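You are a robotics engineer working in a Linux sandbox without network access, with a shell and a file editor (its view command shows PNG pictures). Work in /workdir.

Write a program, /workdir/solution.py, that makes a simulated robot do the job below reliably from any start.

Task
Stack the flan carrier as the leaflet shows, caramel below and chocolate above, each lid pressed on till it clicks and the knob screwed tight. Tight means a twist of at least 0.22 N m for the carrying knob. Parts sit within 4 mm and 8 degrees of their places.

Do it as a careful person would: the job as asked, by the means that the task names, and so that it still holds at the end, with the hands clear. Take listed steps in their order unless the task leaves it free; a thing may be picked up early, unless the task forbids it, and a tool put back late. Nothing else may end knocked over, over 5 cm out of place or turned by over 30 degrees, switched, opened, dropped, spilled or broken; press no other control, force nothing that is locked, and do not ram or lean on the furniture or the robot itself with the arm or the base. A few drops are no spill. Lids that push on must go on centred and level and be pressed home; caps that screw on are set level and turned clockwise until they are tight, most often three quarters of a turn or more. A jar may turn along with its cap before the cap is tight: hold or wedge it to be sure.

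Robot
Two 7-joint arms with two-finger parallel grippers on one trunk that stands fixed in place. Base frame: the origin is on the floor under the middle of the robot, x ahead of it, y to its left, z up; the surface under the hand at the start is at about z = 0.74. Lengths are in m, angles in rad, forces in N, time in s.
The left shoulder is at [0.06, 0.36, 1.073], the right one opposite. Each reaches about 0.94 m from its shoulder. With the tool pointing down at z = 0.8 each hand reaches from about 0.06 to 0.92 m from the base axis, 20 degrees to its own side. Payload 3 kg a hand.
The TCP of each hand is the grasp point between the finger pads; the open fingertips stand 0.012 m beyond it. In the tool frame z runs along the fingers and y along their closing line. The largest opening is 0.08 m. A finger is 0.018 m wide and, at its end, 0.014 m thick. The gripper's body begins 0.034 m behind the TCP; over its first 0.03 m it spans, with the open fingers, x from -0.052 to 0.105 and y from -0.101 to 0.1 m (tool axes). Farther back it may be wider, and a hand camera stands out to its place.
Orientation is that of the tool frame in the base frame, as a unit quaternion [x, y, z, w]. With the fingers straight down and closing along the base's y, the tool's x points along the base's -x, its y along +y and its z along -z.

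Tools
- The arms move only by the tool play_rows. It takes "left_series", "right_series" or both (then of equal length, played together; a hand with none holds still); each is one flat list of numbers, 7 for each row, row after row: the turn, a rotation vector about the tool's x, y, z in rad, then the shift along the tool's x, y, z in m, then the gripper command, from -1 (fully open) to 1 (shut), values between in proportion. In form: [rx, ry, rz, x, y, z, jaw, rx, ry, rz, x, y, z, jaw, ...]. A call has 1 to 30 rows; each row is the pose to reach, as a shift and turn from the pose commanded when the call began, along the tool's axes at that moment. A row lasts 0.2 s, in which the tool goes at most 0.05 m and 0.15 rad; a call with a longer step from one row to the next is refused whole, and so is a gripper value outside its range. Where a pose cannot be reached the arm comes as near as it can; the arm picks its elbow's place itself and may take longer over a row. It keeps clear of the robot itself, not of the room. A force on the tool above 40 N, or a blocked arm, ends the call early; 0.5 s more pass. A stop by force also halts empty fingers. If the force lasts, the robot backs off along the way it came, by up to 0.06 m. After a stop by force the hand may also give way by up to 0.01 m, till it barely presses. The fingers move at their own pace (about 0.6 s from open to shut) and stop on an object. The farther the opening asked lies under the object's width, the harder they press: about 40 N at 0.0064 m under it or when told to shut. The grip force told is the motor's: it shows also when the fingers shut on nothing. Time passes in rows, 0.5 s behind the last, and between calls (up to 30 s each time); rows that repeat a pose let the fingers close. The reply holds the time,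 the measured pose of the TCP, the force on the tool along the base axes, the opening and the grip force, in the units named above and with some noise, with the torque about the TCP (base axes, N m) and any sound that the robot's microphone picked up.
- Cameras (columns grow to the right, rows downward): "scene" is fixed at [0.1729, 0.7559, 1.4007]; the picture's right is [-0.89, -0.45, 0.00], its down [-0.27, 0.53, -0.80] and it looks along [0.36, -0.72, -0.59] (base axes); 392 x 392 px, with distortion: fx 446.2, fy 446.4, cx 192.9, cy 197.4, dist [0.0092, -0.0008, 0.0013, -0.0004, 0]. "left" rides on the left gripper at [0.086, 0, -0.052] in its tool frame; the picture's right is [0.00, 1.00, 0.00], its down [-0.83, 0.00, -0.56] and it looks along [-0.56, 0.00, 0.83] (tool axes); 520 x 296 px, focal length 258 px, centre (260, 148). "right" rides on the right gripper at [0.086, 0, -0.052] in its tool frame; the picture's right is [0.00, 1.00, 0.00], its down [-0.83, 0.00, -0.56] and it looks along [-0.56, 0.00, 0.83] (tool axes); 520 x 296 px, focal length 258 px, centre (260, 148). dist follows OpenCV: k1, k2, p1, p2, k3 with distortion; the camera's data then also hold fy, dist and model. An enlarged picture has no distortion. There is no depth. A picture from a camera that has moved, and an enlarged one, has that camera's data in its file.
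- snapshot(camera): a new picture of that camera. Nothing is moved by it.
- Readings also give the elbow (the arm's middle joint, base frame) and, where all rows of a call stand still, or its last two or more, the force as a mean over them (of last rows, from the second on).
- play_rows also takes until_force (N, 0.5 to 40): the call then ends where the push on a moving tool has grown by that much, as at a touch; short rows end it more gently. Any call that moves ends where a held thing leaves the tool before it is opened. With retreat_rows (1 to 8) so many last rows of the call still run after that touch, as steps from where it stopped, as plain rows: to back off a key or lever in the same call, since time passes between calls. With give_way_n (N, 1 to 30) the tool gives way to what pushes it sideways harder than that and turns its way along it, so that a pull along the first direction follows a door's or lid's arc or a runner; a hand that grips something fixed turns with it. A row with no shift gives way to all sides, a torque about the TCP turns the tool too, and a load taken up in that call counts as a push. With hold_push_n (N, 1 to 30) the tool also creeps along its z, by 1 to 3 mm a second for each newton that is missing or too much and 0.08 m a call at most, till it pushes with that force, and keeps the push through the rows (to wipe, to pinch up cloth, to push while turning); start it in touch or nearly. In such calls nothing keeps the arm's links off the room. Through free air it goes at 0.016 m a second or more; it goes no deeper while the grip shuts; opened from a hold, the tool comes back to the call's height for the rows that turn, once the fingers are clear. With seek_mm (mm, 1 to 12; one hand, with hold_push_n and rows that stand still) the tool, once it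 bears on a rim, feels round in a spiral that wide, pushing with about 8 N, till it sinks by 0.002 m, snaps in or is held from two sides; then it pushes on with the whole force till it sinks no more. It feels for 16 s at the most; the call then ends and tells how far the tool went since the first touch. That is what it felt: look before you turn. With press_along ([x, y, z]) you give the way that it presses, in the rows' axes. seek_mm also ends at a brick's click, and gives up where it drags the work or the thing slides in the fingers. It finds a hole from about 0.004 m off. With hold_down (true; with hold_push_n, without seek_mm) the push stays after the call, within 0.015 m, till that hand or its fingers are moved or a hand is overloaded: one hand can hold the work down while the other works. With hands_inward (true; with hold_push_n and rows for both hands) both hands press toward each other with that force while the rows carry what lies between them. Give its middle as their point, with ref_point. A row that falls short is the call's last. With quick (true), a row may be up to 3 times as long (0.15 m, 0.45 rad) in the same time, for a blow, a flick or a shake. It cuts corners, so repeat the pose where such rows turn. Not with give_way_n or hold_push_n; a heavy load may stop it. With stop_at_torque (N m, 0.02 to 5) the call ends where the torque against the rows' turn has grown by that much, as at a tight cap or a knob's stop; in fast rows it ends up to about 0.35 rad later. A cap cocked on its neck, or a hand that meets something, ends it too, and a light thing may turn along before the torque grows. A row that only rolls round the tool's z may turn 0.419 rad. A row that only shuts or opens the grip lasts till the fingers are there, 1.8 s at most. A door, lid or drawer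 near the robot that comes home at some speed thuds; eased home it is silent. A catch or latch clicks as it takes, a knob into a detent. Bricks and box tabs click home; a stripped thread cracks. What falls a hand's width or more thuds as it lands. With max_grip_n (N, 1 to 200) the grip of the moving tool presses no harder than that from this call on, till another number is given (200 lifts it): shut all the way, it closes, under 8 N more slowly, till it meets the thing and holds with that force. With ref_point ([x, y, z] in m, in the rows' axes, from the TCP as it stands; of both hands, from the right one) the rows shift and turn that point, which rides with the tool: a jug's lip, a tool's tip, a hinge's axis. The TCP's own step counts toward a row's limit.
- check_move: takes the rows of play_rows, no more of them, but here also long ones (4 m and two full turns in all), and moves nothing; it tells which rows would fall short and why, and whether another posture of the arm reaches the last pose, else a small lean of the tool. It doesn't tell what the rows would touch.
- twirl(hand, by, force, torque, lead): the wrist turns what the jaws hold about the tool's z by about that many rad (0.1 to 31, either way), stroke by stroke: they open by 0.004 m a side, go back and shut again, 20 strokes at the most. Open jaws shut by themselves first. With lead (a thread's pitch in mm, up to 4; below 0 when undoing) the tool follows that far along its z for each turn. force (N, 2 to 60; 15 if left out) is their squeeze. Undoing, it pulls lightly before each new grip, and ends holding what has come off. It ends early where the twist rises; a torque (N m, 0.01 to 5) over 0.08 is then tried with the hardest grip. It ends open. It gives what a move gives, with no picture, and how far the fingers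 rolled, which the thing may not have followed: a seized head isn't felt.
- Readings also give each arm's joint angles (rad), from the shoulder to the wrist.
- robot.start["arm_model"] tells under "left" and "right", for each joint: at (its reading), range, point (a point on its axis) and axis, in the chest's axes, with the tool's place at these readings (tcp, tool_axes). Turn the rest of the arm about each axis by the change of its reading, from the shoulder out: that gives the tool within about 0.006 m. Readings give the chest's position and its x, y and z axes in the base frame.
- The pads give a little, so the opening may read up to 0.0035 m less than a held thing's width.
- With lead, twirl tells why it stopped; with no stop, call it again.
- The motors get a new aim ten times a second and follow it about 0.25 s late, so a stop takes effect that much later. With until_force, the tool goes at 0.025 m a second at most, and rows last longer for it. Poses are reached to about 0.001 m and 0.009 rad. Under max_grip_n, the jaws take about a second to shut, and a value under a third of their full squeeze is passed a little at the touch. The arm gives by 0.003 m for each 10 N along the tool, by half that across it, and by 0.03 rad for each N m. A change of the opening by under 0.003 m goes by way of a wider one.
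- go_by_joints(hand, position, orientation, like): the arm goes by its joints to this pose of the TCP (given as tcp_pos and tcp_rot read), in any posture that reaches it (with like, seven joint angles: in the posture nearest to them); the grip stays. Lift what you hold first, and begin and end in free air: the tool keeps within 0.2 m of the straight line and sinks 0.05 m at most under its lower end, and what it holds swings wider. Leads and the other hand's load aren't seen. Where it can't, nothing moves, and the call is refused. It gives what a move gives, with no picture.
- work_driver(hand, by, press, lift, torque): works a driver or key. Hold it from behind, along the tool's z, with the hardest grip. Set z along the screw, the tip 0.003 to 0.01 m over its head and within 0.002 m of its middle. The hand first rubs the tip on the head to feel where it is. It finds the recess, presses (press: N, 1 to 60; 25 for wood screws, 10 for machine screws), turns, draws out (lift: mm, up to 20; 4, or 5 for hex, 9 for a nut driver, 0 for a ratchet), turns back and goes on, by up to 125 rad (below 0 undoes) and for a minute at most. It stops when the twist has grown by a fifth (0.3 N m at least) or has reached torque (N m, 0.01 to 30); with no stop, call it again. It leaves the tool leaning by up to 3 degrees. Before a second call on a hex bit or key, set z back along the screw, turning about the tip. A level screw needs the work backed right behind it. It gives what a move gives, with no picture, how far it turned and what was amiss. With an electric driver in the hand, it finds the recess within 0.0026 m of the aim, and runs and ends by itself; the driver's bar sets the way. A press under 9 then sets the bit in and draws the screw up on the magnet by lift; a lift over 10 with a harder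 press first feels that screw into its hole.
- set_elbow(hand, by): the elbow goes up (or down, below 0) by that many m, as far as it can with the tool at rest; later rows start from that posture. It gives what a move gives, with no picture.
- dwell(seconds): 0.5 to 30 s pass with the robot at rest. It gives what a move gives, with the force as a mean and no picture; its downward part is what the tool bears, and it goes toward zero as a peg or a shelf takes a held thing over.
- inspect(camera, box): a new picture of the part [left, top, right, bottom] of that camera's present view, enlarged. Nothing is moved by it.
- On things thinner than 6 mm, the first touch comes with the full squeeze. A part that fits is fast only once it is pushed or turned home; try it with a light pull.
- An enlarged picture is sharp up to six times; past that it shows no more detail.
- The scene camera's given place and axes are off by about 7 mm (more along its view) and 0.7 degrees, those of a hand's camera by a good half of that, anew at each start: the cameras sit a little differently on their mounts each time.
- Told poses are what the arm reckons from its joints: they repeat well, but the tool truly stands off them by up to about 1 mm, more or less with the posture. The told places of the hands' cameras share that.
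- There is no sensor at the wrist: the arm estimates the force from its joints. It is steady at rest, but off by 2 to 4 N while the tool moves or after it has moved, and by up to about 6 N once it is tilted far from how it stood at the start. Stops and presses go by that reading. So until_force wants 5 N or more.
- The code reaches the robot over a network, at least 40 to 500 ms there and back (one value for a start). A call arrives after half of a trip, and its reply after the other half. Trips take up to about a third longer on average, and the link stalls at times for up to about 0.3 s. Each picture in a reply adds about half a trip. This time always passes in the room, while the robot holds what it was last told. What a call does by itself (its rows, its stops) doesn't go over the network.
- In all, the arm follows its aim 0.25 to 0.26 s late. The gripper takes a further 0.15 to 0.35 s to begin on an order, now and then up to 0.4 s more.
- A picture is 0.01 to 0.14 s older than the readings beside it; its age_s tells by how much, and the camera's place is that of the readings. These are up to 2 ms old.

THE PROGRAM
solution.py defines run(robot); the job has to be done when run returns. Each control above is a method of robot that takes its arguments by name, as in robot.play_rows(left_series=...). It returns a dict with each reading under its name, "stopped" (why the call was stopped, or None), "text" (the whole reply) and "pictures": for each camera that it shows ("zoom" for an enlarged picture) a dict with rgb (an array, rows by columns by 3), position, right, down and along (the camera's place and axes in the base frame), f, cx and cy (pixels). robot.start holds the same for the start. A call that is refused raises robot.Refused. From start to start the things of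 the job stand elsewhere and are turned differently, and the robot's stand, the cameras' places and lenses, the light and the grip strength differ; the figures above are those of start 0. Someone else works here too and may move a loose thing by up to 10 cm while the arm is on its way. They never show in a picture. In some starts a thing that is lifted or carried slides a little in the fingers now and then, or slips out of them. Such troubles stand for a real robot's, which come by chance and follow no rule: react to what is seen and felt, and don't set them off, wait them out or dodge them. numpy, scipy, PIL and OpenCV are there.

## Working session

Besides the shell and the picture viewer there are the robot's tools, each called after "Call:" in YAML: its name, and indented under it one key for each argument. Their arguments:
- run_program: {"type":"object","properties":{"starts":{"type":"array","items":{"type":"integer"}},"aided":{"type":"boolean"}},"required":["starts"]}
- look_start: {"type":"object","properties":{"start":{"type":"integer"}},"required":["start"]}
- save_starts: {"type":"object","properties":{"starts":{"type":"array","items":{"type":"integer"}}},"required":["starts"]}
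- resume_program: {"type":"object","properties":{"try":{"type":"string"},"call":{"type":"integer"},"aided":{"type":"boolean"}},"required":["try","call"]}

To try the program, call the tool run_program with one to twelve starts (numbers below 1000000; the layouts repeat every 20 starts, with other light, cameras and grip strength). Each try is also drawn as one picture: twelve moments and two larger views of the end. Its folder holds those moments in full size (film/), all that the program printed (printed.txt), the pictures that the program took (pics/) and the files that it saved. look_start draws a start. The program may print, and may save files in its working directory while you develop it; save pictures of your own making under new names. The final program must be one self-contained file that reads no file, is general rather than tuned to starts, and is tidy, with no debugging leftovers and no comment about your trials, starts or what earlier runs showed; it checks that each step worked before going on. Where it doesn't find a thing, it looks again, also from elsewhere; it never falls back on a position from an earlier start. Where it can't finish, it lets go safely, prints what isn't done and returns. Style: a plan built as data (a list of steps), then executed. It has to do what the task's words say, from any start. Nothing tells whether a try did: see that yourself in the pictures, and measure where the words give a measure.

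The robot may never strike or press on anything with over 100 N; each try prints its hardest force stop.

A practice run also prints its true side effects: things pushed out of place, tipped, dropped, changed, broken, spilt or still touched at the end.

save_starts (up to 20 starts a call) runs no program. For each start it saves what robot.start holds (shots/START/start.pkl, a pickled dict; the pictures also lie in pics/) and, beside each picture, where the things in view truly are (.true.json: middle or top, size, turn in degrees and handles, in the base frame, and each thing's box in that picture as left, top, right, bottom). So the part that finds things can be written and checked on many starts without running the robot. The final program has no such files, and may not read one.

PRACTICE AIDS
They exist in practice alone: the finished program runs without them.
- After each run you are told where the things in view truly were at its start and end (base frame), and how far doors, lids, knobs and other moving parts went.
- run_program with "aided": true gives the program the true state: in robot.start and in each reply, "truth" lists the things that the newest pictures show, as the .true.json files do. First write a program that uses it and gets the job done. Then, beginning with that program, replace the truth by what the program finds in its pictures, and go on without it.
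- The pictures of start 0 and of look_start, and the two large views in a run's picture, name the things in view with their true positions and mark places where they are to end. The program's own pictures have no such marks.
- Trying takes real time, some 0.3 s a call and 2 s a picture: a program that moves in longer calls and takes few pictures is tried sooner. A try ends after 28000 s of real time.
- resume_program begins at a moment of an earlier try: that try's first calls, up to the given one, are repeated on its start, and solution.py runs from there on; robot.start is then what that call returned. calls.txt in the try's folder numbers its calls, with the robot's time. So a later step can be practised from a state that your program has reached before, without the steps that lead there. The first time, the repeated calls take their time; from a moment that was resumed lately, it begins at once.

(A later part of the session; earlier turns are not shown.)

```bash
cd /workdir; cat src/d_scene.py
```

```text
# ---------------------------------------------------------------- the stack

@dataclass(frozen=True)
class Step:
    """One step of the leaflet: what is done with which part, and where.

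    The place is a height over the table, with the rack and ring it belongs to.
    drop is how far above it the part is let go at the least. The job goes on after a
    failed step only if that is not vital.
    """
    action: str
    kind: Kind
    height: float
    tier: Optional[int] = None
    ring: Optional[int] = None
    drop: float = 0.001
    vital: bool = True


@dataclass(frozen=True, eq=False)
class Stack:
    """The base, the steps that have put parts on it, and how its two racks are turned."""
    base: Part
    yaws: tuple
    steps: tuple = ()

    def plus(self, step):
        return replace(self, steps=(*self.steps, step))

    def turned(self, tier, yaw):
        return replace(self, yaws=(*self.yaws[:tier], wrap(yaw), *self.yaws[tier + 1:]))

    def under(self, rack, tier):
        """The stack moved and turned so that one of its racks is the given one."""
        return replace(self.turned(tier, rack.yaw), base=Part(BASE, at_height(rack.pos, TABLE)))

    def place_of(self, step):
        yaw = self.yaws[step.tier or 0]
        pos = at_height(self.base.pos, TABLE + step.height)
        if step.ring is not None:
            pos += RING_OFFSET * heading(yaw + step.ring * TAU / 3)
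        return Part(step.kind, pos, spin(yaw))

    @cached_property
    def parts(self):
        return [self.base, *map(self.place_of, self.steps)]

    @property
    def top_tier(self):
        return max((step.tier for step in self.steps if step.tier is not None), default=None)

    def showing(self, tier):
        """A rack and what shows on it: its lids, and the cups that have none yet."""
        uppermost = {step.ring: step for step in self.steps if step.tier == tier}
        return [self.place_of(step) for step in uppermost.values()]

    def fit_tier(self, tier, view, others=(), freedom="xyc"):
        """One rack, with what it carries, as a view shows it."""
        rack, *riders = self.showing(tier)
        return fit(rack, [view], freedom, (0.008, 0.005, 0.003), riders, [*others, *self.parts])

    def measured(self, view, others=(), span=0.0):
        """The stack as a view shows it within span of its place, or None. The top rack may have spun."""
        tier = self.top_tier
        if tier is None:
            guesses = [self.base, *(plate_matches([view], self.base.pos, span) if span else ())]
            base = best(fit(guess, [view], others=[*others, *self.parts]) for guess in guesses)
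            log("base", base, self.base)  #D
            return replace(self, base=base) if base.score > 0.5 else None
        known, *riders = self.showing(tier)
        even = len(riders) % 3 == 0 and len({rider.kind for rider in riders}) < 2
        rack = best(self.under(replace(guess, rot=spin(guess.yaw + third * TAU / 3)), tier)
                    .fit_tier(tier, view, others)
                    for guess in (known, *rack_matches(known, view, riders, span))
                    for third in range(1 if even else 3))
        stack = self.under(rack, tier)
        base = best(fit(guess, [view], others=[*others, *stack.parts]) for guess in (self.base, stack.base))
        log("tier", tier, rack, known, base, self.base)  #D
        if rack.score < 0.5 or base.score < 0.3 or gap(base.pos, rack.pos) > 0.005:
            return None
        return replace(stack, base=base)

    def found(self, view, others=()):
        """Like measured, but searches round about too: someone may have moved the base."""
        return self.measured(view, others) or self.measured(view, others, 0.15)

    def with_lower_rack(self, view):
        """The stack with its lower rack measured by what shows of it under the upper one."""
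        rack = best(self.turned(0, self.yaws[0] + rad(angle)).fit_tier(0, view, freedom="c")
                    for angle in (0, 15, -15, 30, -30, 45, -45, 60))
        log("lower", rack, self.showing(0)[0])  #D
        return self.turned(0, rack.yaw) if rack.score > 0.5 else self

    def shows(self, step, view):
        """Whether a view shows a step's part at its place, and all others in its rack at theirs."""
        in_ring = step.ring is not None
        for place in self.showing(step.tier)[1:] if in_ring else [self.place_of(step)]:
            others = [part for part in self.parts if np.linalg.norm(part.pos - place.pos) > 0.001]
            seen = fit(place, [view], "xy" if in_ring else "z", (0.005, 0.003), others=others)
            if not convincing(seen, view, others) or np.linalg.norm(seen.pos - place.pos) > 0.006:
                return False
        return True


# ---------------------------------------------------------------- the table

# Survey stations as (x, y, tilt). Each gives two pictures from side by side.
STATIONS = {"left": ((0.42, 0.42, 12), (0.42, 0.06, 12), (0.62, 0.06, -8), (0.62, 0.42, -8)),
            "right": ((0.42, -0.2, 12), (0.62, -0.2, -8))}
# Viewpoints on the stack as (turn of the hand, way back from the rod, height over the top rack).
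OVERLOOKS = ((0, 0.035, 0.19), (50, 0.035, 0.19), (-50, 0.035, 0.19),
             (0, 0.07, 0.3), (70, 0.07, 0.3), (-70, 0.07, 0.3))
SURVEY_HEIGHT = 1.12
HOVER = TABLE + 0.14
# The tilts between which a hand can set a part down.
LEANS = (rad(-28), rad(65))
KIT_SPREAD = 0.58
# The score of a part that has just been handled, and is to be taken before its likes.
SET_DOWN = 100.0


def surface(part):
    """Points on a part's upper rims, for keeping clear of it."""
    points = [centre + circle(outer, 16) + z * UP
              for centre, outer, _, low, high in solids(part.kind, True)
              for z in np.arange(high, low, -0.012)]
    return part.pos + np.concatenate(points) @ part.rot.T


def apart_from(part, cloud):
    """The points of a cloud that are not a part's own."""
    return cloud[(np.linalg.norm((cloud - part.middle)[:, :2], axis=1) > part.kind.radius + 0.018)
                 | (cloud[:, 2] > part.pos[2] + part.kind.height + 0.03)]


class Scene:
    """What is known of the table.

    loose are the parts that stand on it, strays those that have toppled or lean, and
    phantoms sightings that a closer look did not bear out. The cloud is all else.
    """

    def __init__(self, robot):
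        self.arms = [Arm(robot, "left"), Arm(robot, "right")]
        self.loose, self.strays, self.phantoms = [], [], []
        self.first_views, self.kit = [], []
        self.stack = None
        self.cloud = np.zeros((0, 3))
        self.spots = []
        self.centre = np.array([0.6, 0.1, TABLE])
        self.facing = math.pi

    # ------------------------------------------------------------ moving about

    def obstacles(self, without=None):
        parts = [*self.stack.parts, *self.loose, *self.strays] if self.stack else []
        cloud = apart_from(without, self.cloud) if without in self.loose else self.cloud
        return np.concatenate([cloud] + [surface(part) for part in parts if part is not without])

    def nearest_arm(self, point):
        return min(self.arms, key=lambda arm: gap(arm.shoulder, point))

    def nearest_hand(self, point):
        return min(self.arms, key=lambda arm: gap(arm.pos, point))

    def park(self, arm):
        home = Pose(np.array([0.52, 0.56 * arm.sign, SURVEY_HEIGHT]))
        if np.linalg.norm(arm.pos - home.pos) > 0.03:
            self.cross(arm, home)

    def travel(self, arm, goal):
        """Takes a hand to a goal once the other one is out of the way; if it falls short, by way of home."""
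        for other in self.arms:
            if other is not arm:
                self.park(other)
        try:
            self.cross(arm, goal)
        except FellShort:
            log("fell short", arm.joints)  #D
            self.park(arm)
            self.cross(arm, goal)

    def cross(self, arm, goal):
        """Goes up, across and down, at the lowest height that is clear."""
        here, points = arm.pose, self.obstacles()
        load = arm.held.kind if arm.held else None
        for z in np.arange(HOVER, 1.2, 0.03):
            start, end = here.at(max(z, here.pos[2])), goal.at(max(z, goal.pos[2]))
            if clearance([start, *start.toward(end, 0.015)], points, 0.08, load) > 0.03:
                break
        else:
            start, end = here.at(SURVEY_HEIGHT), goal.at(SURVEY_HEIGHT)
        if arm.elbow_is_out:
            arm.move(start)
            arm.raise_elbow()
        arm.go(start, end, goal)

    def overlook(self, arm, raised=False):
        """Yields views of the whole stack from one side after another; raised skips the near ones."""
        yaw, top = arm.pose.yaw, TABLE + (0.09 if self.stack.top_tier else 0.028)
        for angle, back, up in OVERLOOKS[3 * raised:]:
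            pose = Pose(at_height(self.stack.base.pos, top + up) - back * heading(yaw + rad(angle)),
                        yaw + rad(angle))
            if arm.reaches(pose):
                self.travel(arm, pose)
                yield arm.look()

    def find_stack(self, arm):
        """Looks at the stack from above and measures it; returns the view that showed it."""
        for view in self.overlook(arm, raised=bool(arm.held)):
            stack = self.stack.found(view, [arm.held] if arm.held else [])
            if stack:
                self.stack = stack
                return view
        raise Trouble("the base was not found")

    # ------------------------------------------------------------ loose parts

    def survey(self):
        """Looks over the table with both hands, calibrates their cameras and maps it."""
        pairs, views = [], []
        for arm in self.arms:
            arm.go(arm.pose.at(SURVEY_HEIGHT))
        for arm in self.arms[::-1]:
            shots = []
            for x, y, tilt in STATIONS[arm.side]:
                for side in (0.035, -0.035):
                    self.travel(arm, Pose(np.array([x, y + side, SURVEY_HEIGHT]), 0.0, rad(tilt)))
                    shots.append(arm.snapshot())
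            count = len(shots)
            for yaw, z in ((0, 0.99), (75, 0.93), (-75, 0.93)):
                self.travel(arm, Pose(np.array([0.48, 0.04 + 0.16 * arm.sign, z]), rad(yaw)))
                shots.append(arm.snapshot())
            arm.lens.balance([shot[0] for shot in shots])
            own = [View(*shot) for shot in shots]
            pairs += zip(own[0:count:2], own[1:count:2])
            views += own
        calibrate([arm.lens for arm in self.arms], [group for _, group in gather(views, LOOSE)])
        base = best(fit(guess, views) for guess in plate_matches(views, self.centre, 0.35))
        self.centre = base.pos
        found = [part for part, _ in gather(views, LOOSE) if BASE.radius < gap(part.pos, base.pos) < KIT_SPREAD]
        for kind in LOOSE:
            self.loose += [part for part in found if part.kind is kind and part.score > 0.25][:kind.count]
        self.cloud = standing(np.concatenate([stereo(*pair) for pair in pairs]))
        for part in (base, *self.loose):
            self.cloud = apart_from(part, self.cloud)
        self.cloud = without_specks(self.cloud)
        self.face_leaflet(base)
        self.stack = Stack(base, (self.facing, self.facing))
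        self.first_views, self.kit = views, [base, *self.loose]
        sure = [part.pos for part in self.loose if part.score > 0.8]
        self.spots = [(a + 2 * b) / 3 for a in sure for b in sure]
        report(self)  #D

    def face_leaflet(self, base):
        """Takes the reader's side of the carrier from the plane of the leaflet behind it."""
        x, y, z = (self.cloud - base.pos).T
        plane = np.stack([np.ones_like(y), y, z], 1)
        within = (x > 0.1) & (x < 0.45) & (np.abs(y) < 0.17) & (z > 0.06)
        if within.sum() > 100:
            slope = least_squares(lambda k: plane[within] @ k - x[within], [0.2, 0.0, 0.5],
                                  loss="cauchy", f_scale=0.005).x[1]
            self.facing = math.pi - math.atan(slope)

    def is_foreign(self, part):
        """Whether the survey already showed a look-alike of a part at its place, beside the whole kit."""
        if (any(gap(other.pos, part.middle) < other.kind.radius + 0.025 for other in self.kit)
                or part.kind in LOOSE and not part.toppled and count_sure(part.kind, self.kit) < part.kind.count):
            return False
        if part.kind is TIN:
            return fit(part, self.first_views, "xy", (0.003, 0.002)).score > 0.3
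        shares = [share for share, area in (coverage(part, view) for view in self.first_views) if area]
        return np.median(shares or [0]) > 0.4

    def notice(self, view, others=()):
        """Brings the list of loose parts up to date; returns those that the view shows."""
        hiding = [*self.stack.parts, *self.strays, *others, *view.fingers]
        seen = [part for kind in LOOSE for part in detect(view, kind)
                if gap(part.pos, self.centre) < KIT_SPREAD and not self.is_foreign(part)
                and not any(hits(other, view.eye, (part.middle - view.eye)[None], whole=True)[0]
                            for other in hiding)]
        seen = [part for part in seen
                if not any(other.score > part.score and overlap(other, part) for other in seen)
                and part.score > 0.15 * sum(other.kind is part.kind and overlap(other, part)
                                            for other in self.phantoms) + 0.3]
        for part in seen:
            same = [other for other in self.loose if overlap(other, part)]
            if all(other.kind is part.kind or other.score < part.score for other in same):
                if not any(other.kind is part.kind for other in same): log("   new", part)  #D
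                earlier = max((other.score for other in same if other.kind is part.kind), default=0)
                self.loose = [other for other in self.loose if other not in same]
                self.loose.append(replace(part, score=part.score + earlier))
        return seen

    def orbit(self, point):
        """Yields views of a place on the table from one side after another."""
        arm = self.nearest_arm(point)
        for angle in (0, -70, -140, 70, 140):
            yaw = arm.azimuth(point) + arm.sign * rad(angle)
            pose = Pose(at_height(point, 1.04) - 0.06 * heading(yaw), yaw)
            if arm.reaches(pose) and clearance([pose], self.obstacles(), 0.08) > 0.03:
                self.travel(arm, pose)
                yield arm.look()

    def search(self, kind, point):
        """Takes note of the parts round a place; returns a stray of a kind if there is one."""
        if gap(point, self.stack.base.pos) < 0.3:
            self.find_stack(self.nearest_arm(self.stack.base.pos))
        views = list(self.orbit(point))
        self.loose, self.strays = ([part for part in parts if part.kind is not kind or gap(part.middle, point) > 0.035]
                                   for parts in (self.loose, self.strays))
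        stray = self.adopt(kind, strays_by_colour(kind, point, views, self.known()))
        for view in views:
            self.notice(view)
        missing = kind.count - count_sure(kind, self.loose) - sum(part.kind is kind for part in self.stack.parts)
        if kind.drums is CUP_DRUMS and missing > 0 and not stray:
            stray = self.adopt(kind, toppled_cups(point, views, self.known()))
        log("search", len(views), point, stray, stray and round(math.degrees(stray.tilt)))  #D
        return stray

    def known(self):
        return [*self.stack.parts, *self.strays, *(part for part in self.loose if part.score > 0.8)]

    def adopt(self, kind, sightings):
        """Books the first sighting that is not something else's as a stray of a kind, and returns it."""
        for part in sightings:
            if not (np.linalg.norm(self.cloud - part.middle, axis=1) < 0.012).any() and not self.is_foreign(part):
                self.loose = [other for other in self.loose if other.score > 0.8 or gap(other.pos, part.middle) > 0.04]
                self.strays.append(replace(part, kind=kind, score=1.0))
                return self.strays[-1]
            log("   foreign", part)  #D
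        return None

    def ways_to_take(self, part):
        """The grips on a part that have room for the hand, as (room, arm, pose); leaning ones only at need."""
        points = self.obstacles(without=part)
        points = points[np.linalg.norm((points - part.pos)[:, :2], axis=1) < 0.25]
        ways = []
        for tilts in ((0,), (-10, 10, -20, 20, -28, 28)):
            ways += [(clearance([pose, *pose.toward(hovering(pose), 0.03)], points, opening_for(part, pose)),
                      arm, pose) for arm in self.arms for pose in grips(arm, part, tilts)
                     if pose.lowest > 0.004 and clearance([hovering(pose)], points, 0.08) > 0.006]
            if part.tilt < rad(20) and any(room > 0.004 for room, _, _ in ways):
                break
        return [way for way in ways if way[0] > (-0.012 if part.score > 0.8 else 0)]

    def choose_grip(self, kind, placers, tried):
        """The part, arm and pose that promise the best grip on a kind of part, or None.

        placers are the arms that reach the part's place. Poses that were tried count for less.
        """
        def cost(way):
            part, room, arm, pose = way
            eye = pose.pos + pose.rot @ CAMERA
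            hidden = any(hits(other, eye, (part.pos - eye)[None], whole=True)[0]
                         for other in self.loose if other is not part and gap(other.pos, part.pos) < 0.13)
            return (-min(room, 0.02) - 4 * min(room, 0.007) + 0.04 * abs(pose.tilt) + 0.008 * hidden
                    + 0.002 * abs(pose.yaw - arm.azimuth(part.pos))
                    + 0.01 * gap(arm.shoulder, part.pos)
                    + 0.015 * (arm not in placers or pose.tilt != 0)
                    + 0.01 * times_tried(pose, tried)
                    - 0.2 * min(part.score, 0.9) - 0.01 * min(part.score, 3) - 0.05 * (part.score >= SET_DOWN))

        ways = [(part, *way) for part in self.loose if part.kind is kind for way in self.ways_to_take(part)]
        if ways:
            part, _, arm, pose = min(ways, key=cost)
            return part, arm, pose
        return None

    def free_spot(self, arm, placers, wanted):
        """A pose that sets the hand's load on a spot with the wanted room, from which a placer can take it."""
        kind, points = arm.held.kind, self.obstacles()

        def merit(spot):
            room = np.linalg.norm((points - spot)[:, :2], axis=1).min() - kind.radius
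            handy = any(0.38 < gap(placer.shoulder, spot) < 0.75 for placer in placers)
            return min(room, wanted) - 0.03 * gap(spot, arm.pos) + 0.1 * handy - (room < 0.005)

        for spot in sorted(self.spots, key=merit, reverse=True):
            for angle in sorted(range(-180, 181, 30), key=abs):
                pose = arm.pose_for(spot, arm.pose.yaw + rad(angle))
                pose = pose.raised(max(0.009 - pose.lowest, -underside(arm.load_at(pose.pos, pose.rot))))
                if arm.reaches(pose) and clearance([pose.raised(by) for by in (0, 0.04, 0.08, 0.12)],
                                                   points, arm.width + 0.02) > 0.008:
                    return pose
        raise Trouble("there is no free spot on the table")


def overlap(a, b):
    return gap(a.pos, b.pos) < max(a.kind.radius, b.kind.radius, 0.02)


def times_tried(pose, tried):
    return sum(gap(old.pos, pose.pos) < 0.02 and abs(old.yaw - pose.yaw) < rad(35) for old in tried)


def hovering(pose):
    return pose.at(max(HOVER, pose.pos[2] + 0.08))


def count_sure(kind, parts):
    return sum(part.kind is kind and part.score > 0.8 for part in parts)


def opening_for(part, grip):
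    return min(part.hold(grip.rot[:, 1])[1] + 0.02, 0.08)


def grips(arm, part, tilts):
    """The poses, at some tilts in degrees, in which an arm can grip a part.

    The fingers close level, and stay clear of the part's rim and the table. A part
    that leans is gripped across its axis, one that lies in any direction.
    """
    x, y, _ = part.axis
    first = math.atan2(y, x) if part.tilt > rad(20) else arm.azimuth(part.pos)
    step = 180 if part.tilt > rad(20) and not part.toppled else 30 if any(tilts) else 15
    poses = []
    for tilt, angle in product(tilts, range(0, 360, step)):
        pose = Pose(part.pos, arm.unwound(first + rad(angle), part.pos), rad(tilt))
        point, _ = part.hold(pose.rot[:, 1])
        rim = 0 if part.toppled else np.abs(part.axis @ pose.rot) @ [0.009, 0.03, 0]
        lowest = TABLE + np.abs(pose.rot[2]) @ [0.009, 0, 0.0138]
        poses.append(replace(pose, pos=at_height(point, max(point[2] + rim, lowest))))
    return [pose for pose in poses if arm.reaches(pose) and arm.reaches(hovering(pose))]


def righting_lean(part, grip):
    """The tilt to which a hand has to go for a part, so gripped, to be upright."""
    lean = grip.tilt - math.atan2(part.axis @ heading(grip.yaw), part.axis[2])
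    return rad(45) + wrap(lean - rad(45))
```

```bash
cd /workdir; cat src/e_job.py; cat dev/debug.py
```

```text
# ---------------------------------------------------------------- the job

ROD_TOP = TABLE + BASE.height
LOWEST_OVER_ROD = ROD_TOP - 0.029
SEARCH_GRID = [np.array([x, y, TABLE]) for x in (0.42, 0.68) for y in (-0.25, 0.0, 0.25, 0.5)]
PROBES = ((0, 0), (-0.0015, 0), (0.0015, 0), (0, 0.0015), (0, -0.0015), (-0.003, 0), (0.003, 0))

PLAN = [
    Step("thread", SHORT, 0.008),
    Step("thread", RACK, 0.028, 0),
    *[Step("seat", CARAMEL, 0.012, 0, ring) for ring in range(3)],
    *[Step("press", YELLOW, 0.0455, 0, ring) for ring in range(3)],
    Step("align", RACK, 0.028, 0),
    Step("thread", LONG, 0.05),
    Step("thread", RACK, 0.09, 1),
    *[Step("seat", CHOCOLATE, 0.074, 1, ring) for ring in range(3)],
    *[Step("press", RED, 0.1075, 1, ring) for ring in range(3)],
    Step("thread", WASHER, 0.112, drop=0.007),
    Step("align", RACK, 0.09, 1),
    Step("align", RACK, 0.028, 0, vital=False),
    Step("align", RACK, 0.09, 1),
    Step("start", KNOB, 0.127),
    Step("screw", KNOB, 0.127),
    Step("tighten", KNOB, 0.12),
    Step("inspect", KNOB, 0.12),
]


class Job:
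    """Carries out the steps of the plan."""

    def __init__(self, robot):
        self.robot = robot
        self.scene = Scene(robot)
        self.missed = []
        self.screwed = 0.0

    # ------------------------------------------------------------ taking parts

    def find(self, kind, placers, tried):
        """The part, arm and pose for a grip on a kind of part; searches, first where one went missing."""
        places = [part.middle for part in reversed(self.missed) if part.kind is kind]
        places += sorted(SEARCH_GRID, key=lambda point: gap(point, [*places, self.scene.centre][0]))
        while True:
            choice = self.scene.choose_grip(kind, placers, tried)
            if choice:
                return choice
            if not places:
                raise Trouble(f"no {kind.name} was found that a hand can get at")
            self.retrieve(kind, places[0])
            places = [point for point in places if gap(point, places[0]) > 0.06]

    def pick(self, kind, placers):
        """Grips a part of a kind, looking for it again on the way; returns the arm."""
        scene, tried = self.scene, []
        for _ in range(8):
            part, arm, grip = self.find(kind, placers, tried)
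            log("grip", arm.side, part, f"yaw {math.degrees(grip.yaw):.0f} tilt {math.degrees(grip.tilt):.0f} room {clearance([grip], scene.obstacles(part), opening_for(part, grip)):.3f}")  #D
            tried.append(grip)
            arm.set_opening(opening_for(part, grip))
            scene.travel(arm, hovering(grip))
            view = arm.look()
            scene.loose.remove(part)
            seen = fit(part, [view], level_freedom(kind), others=scene.known())
            log("hover", seen, part)  #D
            rivals = [other for other in scene.notice(view) if other.kind is not kind and overlap(other, seen)]
            if not convincing(seen, view) or best([seen, *rivals]).score > seen.score + 0.1:
                scene.phantoms.append(part)
                self.missed += [part] if part.score > 0.8 else []
                continue
            scene.loose = [other for other in scene.loose if not overlap(other, seen)]
            grip = replace(grip, pos=grip.pos + seen.pos - part.pos)
            if self.close_on(arm, seen, grip):
                return arm
            arm.go(arm.pose.at(hovering(grip).pos[2]))
            scene.loose.append(seen)
            self.missed.append(seen)
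            self.retrieve(kind, seen.pos)
        raise Trouble(f"no {kind.name} could be gripped")

    def close_on(self, arm, part, grip):
        """Lowers the fingers round a part, shuts them and measures how it sits in them."""
        kind, others = part.kind, self.scene.known()
        if arm.feel(hovering(grip).raised(-0.01), grip) and arm.pos[2] > grip.pos[2] + 0.002:
            log("blocked", arm.pos)  #D
            return False
        seen = fit(part, [arm.look()], level_freedom(kind), others=others)
        log("level", seen, part)  #D
        if seen.score < 0.3:
            return False
        arm.settle(replace(grip, pos=grip.pos + seen.pos - part.pos))
        arm.shut()
        if not -0.0045 < arm.width - kind.grip_width < 0.002:
            log("width", arm.width)  #D
            arm.let_go(0.02)
            return False
        held = fit(seen, [arm.look()], level_freedom(kind), (0.003, 0.0012), others=others)
        arm.held, arm.lean, arm.heard = held if held.score > 0.3 else seen, grip.tilt, ""
        log("held", held, seen, in_tool(arm), arm.width)  #D
        return True

    def set_down(self, arm, placers, room=0.03):
        """Stands the held part on a free spot of the table, and returns it."""
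        scene = self.scene
        for _ in range(3):
            pose = scene.free_spot(arm, placers, room)
            scene.travel(arm, hovering(pose))
            scene.notice(arm.look(), [arm.held])
            if gap(scene.free_spot(arm, placers, room).pos, pose.pos) < 0.01:
                break
        if not arm.feel(pose.raised(0.008), expected=0.006):
            arm.feel(pose.raised(-0.003), step=0.0015, expected=0.012)
        part = Part(arm.held.kind, at_height(arm.held.middle, TABLE), spin(arm.held.yaw), SET_DOWN)
        arm.let_go()
        scene.loose.append(part)
        arm.go(arm.pose.at(HOVER))
        log("down", part)  #D
        return part

    def retrieve(self, kind, point):
        """Searches round a place, and goes on till a stray of a kind there is seen to stand on the table."""
        tried = []
        for _ in range(7):
            part = self.scene.search(kind, point)
            if not part:
                return
            self.missed.append(self.rescue(part, tried))
            point = self.missed[-1].middle
        raise Trouble(f"the fallen {kind.name} could not be stood up")

    def rescue(self, part, tried):
        """Tries to grip a stray and set it on a roomy spot, as upright as the hand can turn it; returns it."""
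        def cost(way):
            room, _, grip = way
            lean = righting_lean(part, grip)
            return (abs(lean - np.clip(lean, *LEANS)) + 0.3 * abs(lean) + 2 * abs(part.axis @ grip.rot[:, 1])
                    - 150 * min(room, 0.007) + times_tried(grip, tried))

        scene = self.scene
        _, arm, grip = min(scene.ways_to_take(part), key=cost, default=(None,) * 3)
        if not arm:
            self.missed.append(part)
            raise Trouble(f"no hand can get at the fallen {part.kind.name}")
        log("rescue", arm.side, grip.pos, np.degrees([grip.yaw, grip.tilt, righting_lean(part, grip)]).round(), round(_, 4), round(abs(part.axis @ grip.rot[:, 1]), 2))  #D
        tried.append(grip)
        arm.set_opening(opening_for(part, grip))
        scene.travel(arm, hovering(grip))
        if not arm.feel(hovering(grip).raised(-0.01), grip) or arm.pos[2] < grip.pos[2] + 0.008:
            arm.shut()
        log("rescue grip", arm.pos, arm.width)  #D
        if not 0.012 < arm.width < part.hold(grip.rot[:, 1])[1] + 0.0025:
            arm.let_go(0.005)
            arm.go(arm.pose.at(hovering(grip).pos[2]))
            return part
        scene.strays.remove(part)
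        arm.held, arm.lean = part, float(np.clip(righting_lean(part, grip), *LEANS))
        outward = at_height(part.middle - scene.stack.base.pos, 0)
        under = BASE.radius + part.kind.radius + 0.005 - np.linalg.norm(outward)
        if under > 0 and underside(part) < 0.012 and scene.stack.top_tier is not None:
            arm.feel(replace(grip, pos=arm.pos + outward / np.linalg.norm(outward) * under + 0.003 * UP))
        return self.set_down(arm, scene.arms, 0.09)

    def fetch(self, step):
        """Returns an arm that holds the step's part upright and can reach its place."""
        arms = self.scene.arms
        place = self.scene.stack.place_of(step).pos
        placers = [arm for arm in arms if gap(arm.shoulder, place) < 0.76] or [self.scene.nearest_arm(place)]
        for _ in range(4):
            arm = next((arm for arm in arms if arm.held), None) or self.pick(step.kind, placers)
            if arm in placers and arm.lean == 0:
                return arm
            self.set_down(arm, placers)
        raise Trouble(f"the {step.kind.name} could not be brought within reach")

    # ------------------------------------------------------------ finding the place

    def goal_yaw(self, tier):
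        """The lower rack is to face the reader as in the leaflet, the upper one to match the lower."""
        return self.scene.stack.yaws[0] if tier else self.scene.facing

    def yaw_for(self, arm, step):
        """How the hand is turned at a place: rings in line, and the rod clear of hand and camera."""
        place = self.scene.stack.place_of(step)
        easiest = arm.azimuth(place.pos) / 2
        if step.kind is RACK:
            return easiest + wrap(arm.pose.yaw + self.goal_yaw(step.tier) - arm.held.yaw - easiest, TAU / 3)
        if step.ring is None:
            return easiest
        outward = place.yaw + step.ring * TAU / 3
        return min((wrap(outward + rad(angle)) for angle in (144, -144, 32, -32)),
                   key=lambda yaw: abs(yaw - easiest))

    def check_load(self, arm, view):
        """Measures how far the held part has sunk in the fingers; if it sits badly, sets it down."""
        held, kind = arm.held, arm.held.kind
        now = best(fit(held, [view], "zc" if kind is RACK else "z", reaches)
                   for reaches in ((0.0012,), (0.006, 0.003, 0.0012)))
        log("load", now, held, f"was {held.score:.2f}", arm.width)  #D
        arm.held = now
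        hanging = arm.pos[2] - now.pos[2]
        if now.score < 0.5 * held.score or hanging > min(kind.grip_height + 0.006, kind.height + 0.008):
            self.set_down(arm, [arm])
            raise Trouble(f"the {kind.name} slid in the fingers")

    def hover(self, arm, step, height):
        """Brings the load to a height over its place and measures both there; lets a spinning rack come to rest."""
        scene = self.scene
        for attempt in range(6):
            place = scene.stack.place_of(step)
            pose = arm.pose_for(at_height(place.pos, height), self.yaw_for(arm, step))
            if not arm.reaches(pose):
                raise Trouble(f"the {arm.side} hand no longer reaches the place")
            scene.travel(arm, pose)
            view = arm.look()
            self.check_load(arm, view)
            stack = scene.stack.measured(view, [arm.held])
            if not stack:
                scene.find_stack(arm)
                continue
            scene.stack = stack
            if gap(stack.place_of(step).pos, place.pos) < 0.006:
                return view
            if attempt:
                arm.dwell(5 * attempt)
        raise Trouble("the place could not be measured")

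    def insert(self, arm, step, point, mouth, end, needed):
        """Lowers the load's underside at a point from the mouth's height to the end's.

        It has to get below the needed height; if it lands on the rim, it tries beside it.
        A ring that is missed may have turned away; a part that misses the rod needs a new grip.
        """
        yaw = self.yaw_for(arm, step)
        for ahead, aside in PROBES if step.ring is None else PROBES[:3]:
            aim = point + spin(yaw) @ [ahead, aside, 0]
            above = arm.pose_for(at_height(aim, mouth + 0.005), yaw)
            if arm.feel(above):
                log("touched above", arm.pos, above.pos)  #D
                break
            arm.settle(above)
            arm.feel(above.raised(end - mouth - 0.005), step=0.002, expected=min(needed - end, 0.006))
            log("insert", (ahead, aside), ((arm.held.pos - at_height(point, end)) * 1000).round(1), arm.force)  #D
            if arm.held.pos[2] < needed or arm.clicked:
                return
            arm.move(arm.pose.at(above.pos[2] + 0.005))
            self.check_load(arm, arm.look())
        if step.ring is None:
            raise Astray(self.set_down(arm, [arm]), "would not go on the rod")
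        raise Trouble(f"the {step.kind.name} would not go in")

    def confirm(self, arm, step):
        """Looks at the stack, and books a step if its part is seen at its place."""
        scene = self.scene
        for view in scene.overlook(arm):
            stack = scene.stack.plus(step).found(view)
            if stack and stack.shows(step, view):
                scene.stack = stack
                return True
        return False

    def leave(self, arm, step):
        """Lets go, and rises clear of the stack to see that the part stays."""
        part = arm.held
        arm.let_go()
        if not self.confirm(arm, step):
            raise Astray(part, "is not at its place")

    def recover(self, step, part):
        """Looks for a part that has gone astray; tells whether it has done its step by itself."""
        arm = self.scene.nearest_hand(part.pos)
        self.missed.append(part)
        astray(part)  #D
        if (part.kind is step.kind and gap(part.pos, self.scene.stack.base.pos) < BASE.radius + 0.02
                and (step.action != "press" or arm.clicked) and self.confirm(arm, step)):
            return True
        self.retrieve(part.kind, part.pos)
        return False

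    # ------------------------------------------------------------ the actions

    def thread(self, step):
        """Slips a part over the rod and lets it down as far as the hand can follow."""
        scene, arm = self.scene, self.fetch(step)
        self.hover(arm, step, ROD_TOP + 0.025)
        end = max(TABLE + step.height + step.drop, LOWEST_OVER_ROD - (arm.pos[2] - arm.held.pos[2]))
        self.insert(arm, step, scene.stack.base.pos, ROD_TOP, end, ROD_TOP - 0.011)
        view = arm.look()
        stack = scene.stack.measured(view, [arm.held])
        if not stack or gap(stack.base.pos, arm.held.pos) > 0.005:
            raise Trouble(f"the {step.kind.name} is not on the rod")
        scene.stack = stack.turned(step.tier, arm.held.yaw) if step.kind is RACK else stack
        self.leave(arm, step)

    def seat(self, step):
        """Hangs a cup in its ring."""
        arm, z = self.fetch(step), TABLE + step.height
        self.hover(arm, step, z + 0.085)
        self.insert(arm, step, self.scene.stack.place_of(step).pos, z + 0.02, z - 0.005, z + 0.005)
        self.leave(arm, step)

    def press(self, step):
        """Sets a lid on the middle of its cup and presses till it clicks."""
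        arm, z = self.fetch(step), TABLE + step.height
        view = self.hover(arm, step, z + 0.055)
        stack = self.scene.stack
        cup = next(stack.place_of(other) for other in stack.steps
                   if (other.action, other.tier, other.ring) == ("seat", step.tier, step.ring))
        seen = fit(cup, [view], reaches=(0.003, 0.0012), others=[arm.held, *stack.parts])
        log("cup", seen, cup)  #D
        self.insert(arm, step, (seen if seen.score > 0.4 else cup).pos, z + 0.008, z - 0.005, z + 0.0045)
        for force in (10, 15, 20, 25, None):
            if arm.clicked:
                break
            if force is None:
                raise Trouble(f"the {step.kind.name} did not click")
            arm.move(arm.pose.raised(-0.006), step=0.0007, until_force=force)
            log("press", force, round((arm.held.pos[2] - z) * 1000, 1), arm.heard)  #D
        self.leave(arm, step)

    def align(self, step):
        """Turns a rack, which spins freely on the rod, till its cups are in line."""
        scene = self.scene
        lead = self.lead_by_lid if step.tier == scene.stack.top_tier else self.push_from_side
        for slack in (1.5, 2.5, 3.5, 4.5, 0):
            self.measure_racks()
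            off = wrap(self.goal_yaw(step.tier) - scene.stack.yaws[step.tier], TAU / 3)
            log("off", round(math.degrees(off), 1))  #D
            if abs(off) < rad(2 if slack else 4):
                return
            if slack:
                lead(step.tier, off + math.copysign(rad(slack), off))
        raise Trouble("the rack would not stay in line")

    def measure_racks(self):
        scene = self.scene
        view = scene.find_stack(scene.nearest_arm(scene.stack.base.pos))
        if scene.stack.top_tier:
            scene.stack = scene.stack.with_lower_rack(view)
        return view

    def swing(self, arm, tier, start, angle):
        """Takes the fingers round the rod by an angle, and a rack with them."""
        stack = self.scene.stack
        angles = np.linspace(0, angle, 4 + int(abs(angle) / 0.045))
        arm.play([start.swung(stack.base.pos, turned) for turned in (*angles, angle)], until_force=10)
        self.scene.stack = stack.turned(tier, stack.yaws[tier] + arm.pose.yaw - start.yaw)

    def lead_by_lid(self, tier, angle):
        """Turns the top rack with the handle of a lid loose between the fingers."""
        scene, stack = self.scene, self.scene.stack
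        arm = scene.nearest_arm(stack.base.pos)
        lid = min((step for step in stack.steps if (step.action, step.tier) == ("press", tier)),
                  key=lambda step: gap(arm.shoulder, stack.place_of(step).pos))
        fork = Pose(stack.place_of(lid).hold()[0] + 0.002 * UP, self.yaw_for(arm, lid))
        arm.set_opening(lid.kind.grip_width + 0.016)
        scene.travel(arm, fork.raised(0.035))
        if not arm.feel(fork):
            arm.settle(fork)
            arm.set_opening(lid.kind.grip_width + 0.0015)
            arm.stay(2)
            self.swing(arm, tier, fork, angle)
        arm.let_go()

    def push_from_side(self, tier, angle):
        """Turns the covered rack with shut fingers that lean into the gap between two lids."""
        scene, centre = self.scene, self.scene.stack.base.pos
        angle += math.copysign(rad(4), angle)
        others = np.concatenate([scene.cloud, *map(surface, scene.loose)])
        ways = []
        for arm, ring in product(scene.arms, range(3)):
            inward = scene.stack.yaws[tier] + ring * TAU / 3
            point = centre + 0.052 * UP - 0.057 * heading(inward)
            start = Pose(point, arm.unwound(inward, point), rad(-38))
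            poses = [start.swung(centre, share * angle).backed(by) for share in (0, 0.5, 1) for by in (0, 0.04)]
            if all(map(arm.reaches, poses)) and clearance(poses, others, 0) > 0.008:
                ways.append((arm, start))
        if not ways:
            raise Trouble("no hand can get at the lower rack")
        arm, start = min(ways, key=lambda way: gap(way[0].shoulder, way[1].pos))
        arm.set_opening(0)
        scene.travel(arm, start.backed(0.04))
        if not arm.feel(start.backed(0.012)):
            arm.settle(start.backed(0.012))
            if not arm.feel(start, step=0.002):
                self.swing(arm, tier, start, angle)
        log("pushed", arm.pos, arm.force)  #D
        arm.go(arm.pose.backed(0.04))
        arm.let_go(0.08)

    def start(self, step):
        """Sets the knob on the thread."""
        scene, arm = self.scene, self.fetch(step)
        self.hover(arm, step, ROD_TOP + 0.025)
        self.insert(arm, step, scene.stack.base.pos, ROD_TOP, TABLE + step.height - 0.007, ROD_TOP - 0.006)
        scene.stack = replace(scene.stack.plus(step), base=Part(BASE, at_height(arm.held.pos, TABLE)))
        arm.held = None

    def at_knob(self, step):
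        """Returns the arm whose fingers are round the knob on the rod; brings them there if they are not."""
        scene = self.scene
        arm = scene.nearest_hand(scene.stack.base.pos)
        if np.linalg.norm(arm.pos - scene.stack.place_of(step).hold()[0]) > 0.02:
            scene.find_stack(arm)
            knob = scene.stack.place_of(step)
            grip = Pose(knob.hold()[0], self.yaw_for(arm, step))
            arm.set_opening(opening_for(knob, grip))
            scene.travel(arm, grip.raised(0.03))
            arm.feel(grip)
            arm.settle(grip)
        return arm

    def screw(self, step):
        """Runs the knob down the thread till it meets the washer."""
        arm = self.at_knob(step)
        for _ in range(6):
            reply = arm.read(self.robot.twirl(hand=arm.side, by=float(np.clip(42 - self.screwed, 4, 25)),
                                              force=20, torque=0.3, lead=1.25))
            self.screwed += reply["fingers rolled"]
            log("twirl", self.screwed, reply["stopped"], arm.pos)  #D
            if reply["stopped"] and self.screwed > 30:
                arm.let_go(0.004)
                return
        arm.let_go(0.004)
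        raise Trouble("the knob did not come to a stop")

    def tighten(self, step):
        """Turns the knob on till the pads slip on it, pressing down so that the base stays put."""
        arm = self.at_knob(step)
        arm.go(Pose(at_height(arm.pos, TABLE + step.height + KNOB.grip_height), self.yaw_for(arm, step) + 0.4))
        idle = np.mean([self.roll(arm) for _ in range(5)])
        arm.shut(max_grip_n=28)
        arm.feel(arm.pose.raised(-0.005), step=0.001, expected=0.006)
        push = {"hold_push_n": 8, "hold_down": True}
        arm.stay(5, **push)
        twists = []
        while len(twists) < 9 and sum(twists[-4:]) < 4 * 0.38:
            twists.append(self.roll(arm, **push) - idle)
        log("twists", np.round(twists, 2), round(idle, 2), arm.pos, arm.width)  #D
        arm.let_go(0.02)
        if np.mean(twists[-4:]) < 0.28:
            raise Trouble("the knob did not get tight")

    @staticmethod
    def roll(arm, **options):
        """Rolls the hand a little clockwise; returns the twist against it."""
        arm.play_rows([0, 0, 0.025, 0, 0, 0, arm.jaw] + [0, 0, 0.05, 0, 0, 0, arm.jaw] * 3, **options)
        return arm.twist

    def inspect(self, step):
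        """Sees that the knob sits on the washer and that the racks have stayed in line."""
        view = self.measure_racks()
        lower, upper = self.scene.stack.yaws
        if abs(wrap(upper - lower, TAU / 3)) > rad(8):
            raise Trouble("the racks are out of line")
        if not self.scene.stack.shows(step, view):
            raise Trouble("the knob is not seen at its place")

    # ------------------------------------------------------------ running the plan

    def carry_out(self, step):
        """Does one step, beginning it afresh after a mishap; tells whether it worked."""
        mishap = None
        for _ in range(6 if step.vital else 2):
            log("==", step.action, step.kind.name, step.ring)  #D
            try:
                if not (isinstance(mishap, Astray) and self.recover(step, mishap.part)):
                    getattr(self, step.action)(step)
                return True
            except (Trouble, self.robot.Refused) as trouble:
                print(f"{step.action} {step.kind.name}: {trouble}")
                log("TROUBLE", trouble)  #D
                mishap = trouble
        return False

    def finish(self):
        """Puts down what is still held and takes both hands away."""
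        scene = self.scene
        for arm in scene.arms:
            try:
                if arm.held:
                    self.set_down(arm, scene.arms)
                scene.park(arm)
                arm.let_go(0.08)
            except (Trouble, self.robot.Refused) as trouble:
                print(f"Taking the {arm.side} hand away: {trouble}")


def run(robot):
    job, left = Job(robot), list(PLAN)
    try:
        job.scene.survey()
        for step in PLAN:
            if job.carry_out(step):
                left.remove(step)
            elif step.vital:
                break
    except (Trouble, robot.Refused) as trouble:
        print("survey:", trouble)
    job.finish()
    if left:
        print("Not done: " + ", ".join(f"{step.action} {step.kind.name}" for step in left))
    else:
        print("The carrier is stacked and its knob is tight.")
    summary(job)  #D

# ---- development aids
import time as _time
_T = {"truth": [], "t": 0.0, "calls": 0, "t0": _time.time()}
def _fmt(x):
    if isinstance(x, np.ndarray): return str(np.round(x, 4).tolist())
    return str(x)
def _true(p):
    best = None
    for t in _T["truth"]:
        c = np.array(t["centre"], float)
        if "rack" in t["name"] and "cup rack" in t["name"]: c = c + 0.012 * heading(rad(t["yaw"] + 90))
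        w = {"base": "base", "short spacer": "short", "long spacer": "long", "rack": "rack", "caramel cup": "caramel", "chocolate cup": "chocolate", "yellow lid": "lid", "red lid": "lid", "washer": "washer", "knob": "knob"}[p.kind.name]
        if w in t["name"] and gap(c, p.pos) < 0.015 and abs(t["foot_top_z"][0] - p.pos[2]) < 0.02:
            best = f" T({(p.pos[0]-c[0])*1e3:.1f},{(p.pos[1]-c[1])*1e3:.1f},{(p.pos[2]-t['foot_top_z'][0])*1e3:.1f})" + (f"y{t['yaw']}" if p.kind is RACK else "") + (f"tilt{t['tilt']}" if t["tilt"] else "")
    return best or ""
def log(*items):
    out, prev = [], None
    for x in items:
        if isinstance(x, Part):
            if prev is None:
                out.append(f"{x.kind.name}@{x.pos[0]:.4f},{x.pos[1]:.4f},{x.pos[2]:.4f} s{x.score:.2f}" + (f" y{math.degrees(wrap(x.yaw-math.pi, TAU/3)):.1f}" if x.kind is RACK else "") + _true(x)); prev = x
            else:
                d = (prev.pos - x.pos) * 1e3; out.append(f"d({d[0]:.1f},{d[1]:.1f},{d[2]:.1f})" + (f" dy{math.degrees(wrap(prev.yaw-x.yaw)):.1f}" if x.kind is RACK else "")); prev = None
        else: out.append(_fmt(x))
    out = [o.replace(",0.7400", "") for o in out]
    _T.setdefault("log", []).append(f"[{_T['calls']} {_T['t']:.0f} {_time.time()-_T['t0']:.0f}] " + " ".join(out))
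    open("log.txt", "a").write(_T["log"][-1] + "\n")
def in_tool(arm): return (arm.rot.T @ (arm.held.pos - arm.pos) * 1e3).round(1)
def traced(reply):
    _T["calls"] += 1
    if "truth" in reply and reply.get("pictures"): _T["truth"] = reply["truth"]
    return reply
def trace(arm, reply):
    if reply["t"] == 0: return
    _T["calls"] += 1; _T["t"] = reply["t"]
    extra = [l[:160] for l in reply["text"].split("\n") if l and not l.startswith(("stops so", "t:", "left_", "right_", "chest", "left joints", "right joints", "truth")) and "changed by as much as was asked" not in l]
    if extra: log("   !", arm.side, arm.pos, extra)
def report(scene):
    log("lens", [((a.lens.shift*1e3).round(1).tolist(), np.degrees(a.lens.twist).round(2).tolist()) for a in scene.arms], "facing", round(math.degrees(scene.facing), 1), "cloud", len(scene.cloud))
    log("base", scene.stack.base)
    log("loose", " ".join(f"{p.kind.name}@{p.pos[0]:.3f},{p.pos[1]:.3f}:{p.score:.1f}" for p in scene.loose))
    np.save("cloud.npy", scene.cloud)
def summary(job):
    log("end", [round(math.degrees(wrap(y - math.pi, TAU/3)),1) for y in job.scene.stack.yaws], f"real {_time.time()-_T['t0']:.0f}s cpu {_time.process_time():.0f}s")
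def astray(part):
    log("ASTRAY", part, [(t["name"], t["centre"], t["tilt"]) for t in _T["truth"] if gap(t["centre"], part.pos) < 0.15])
```

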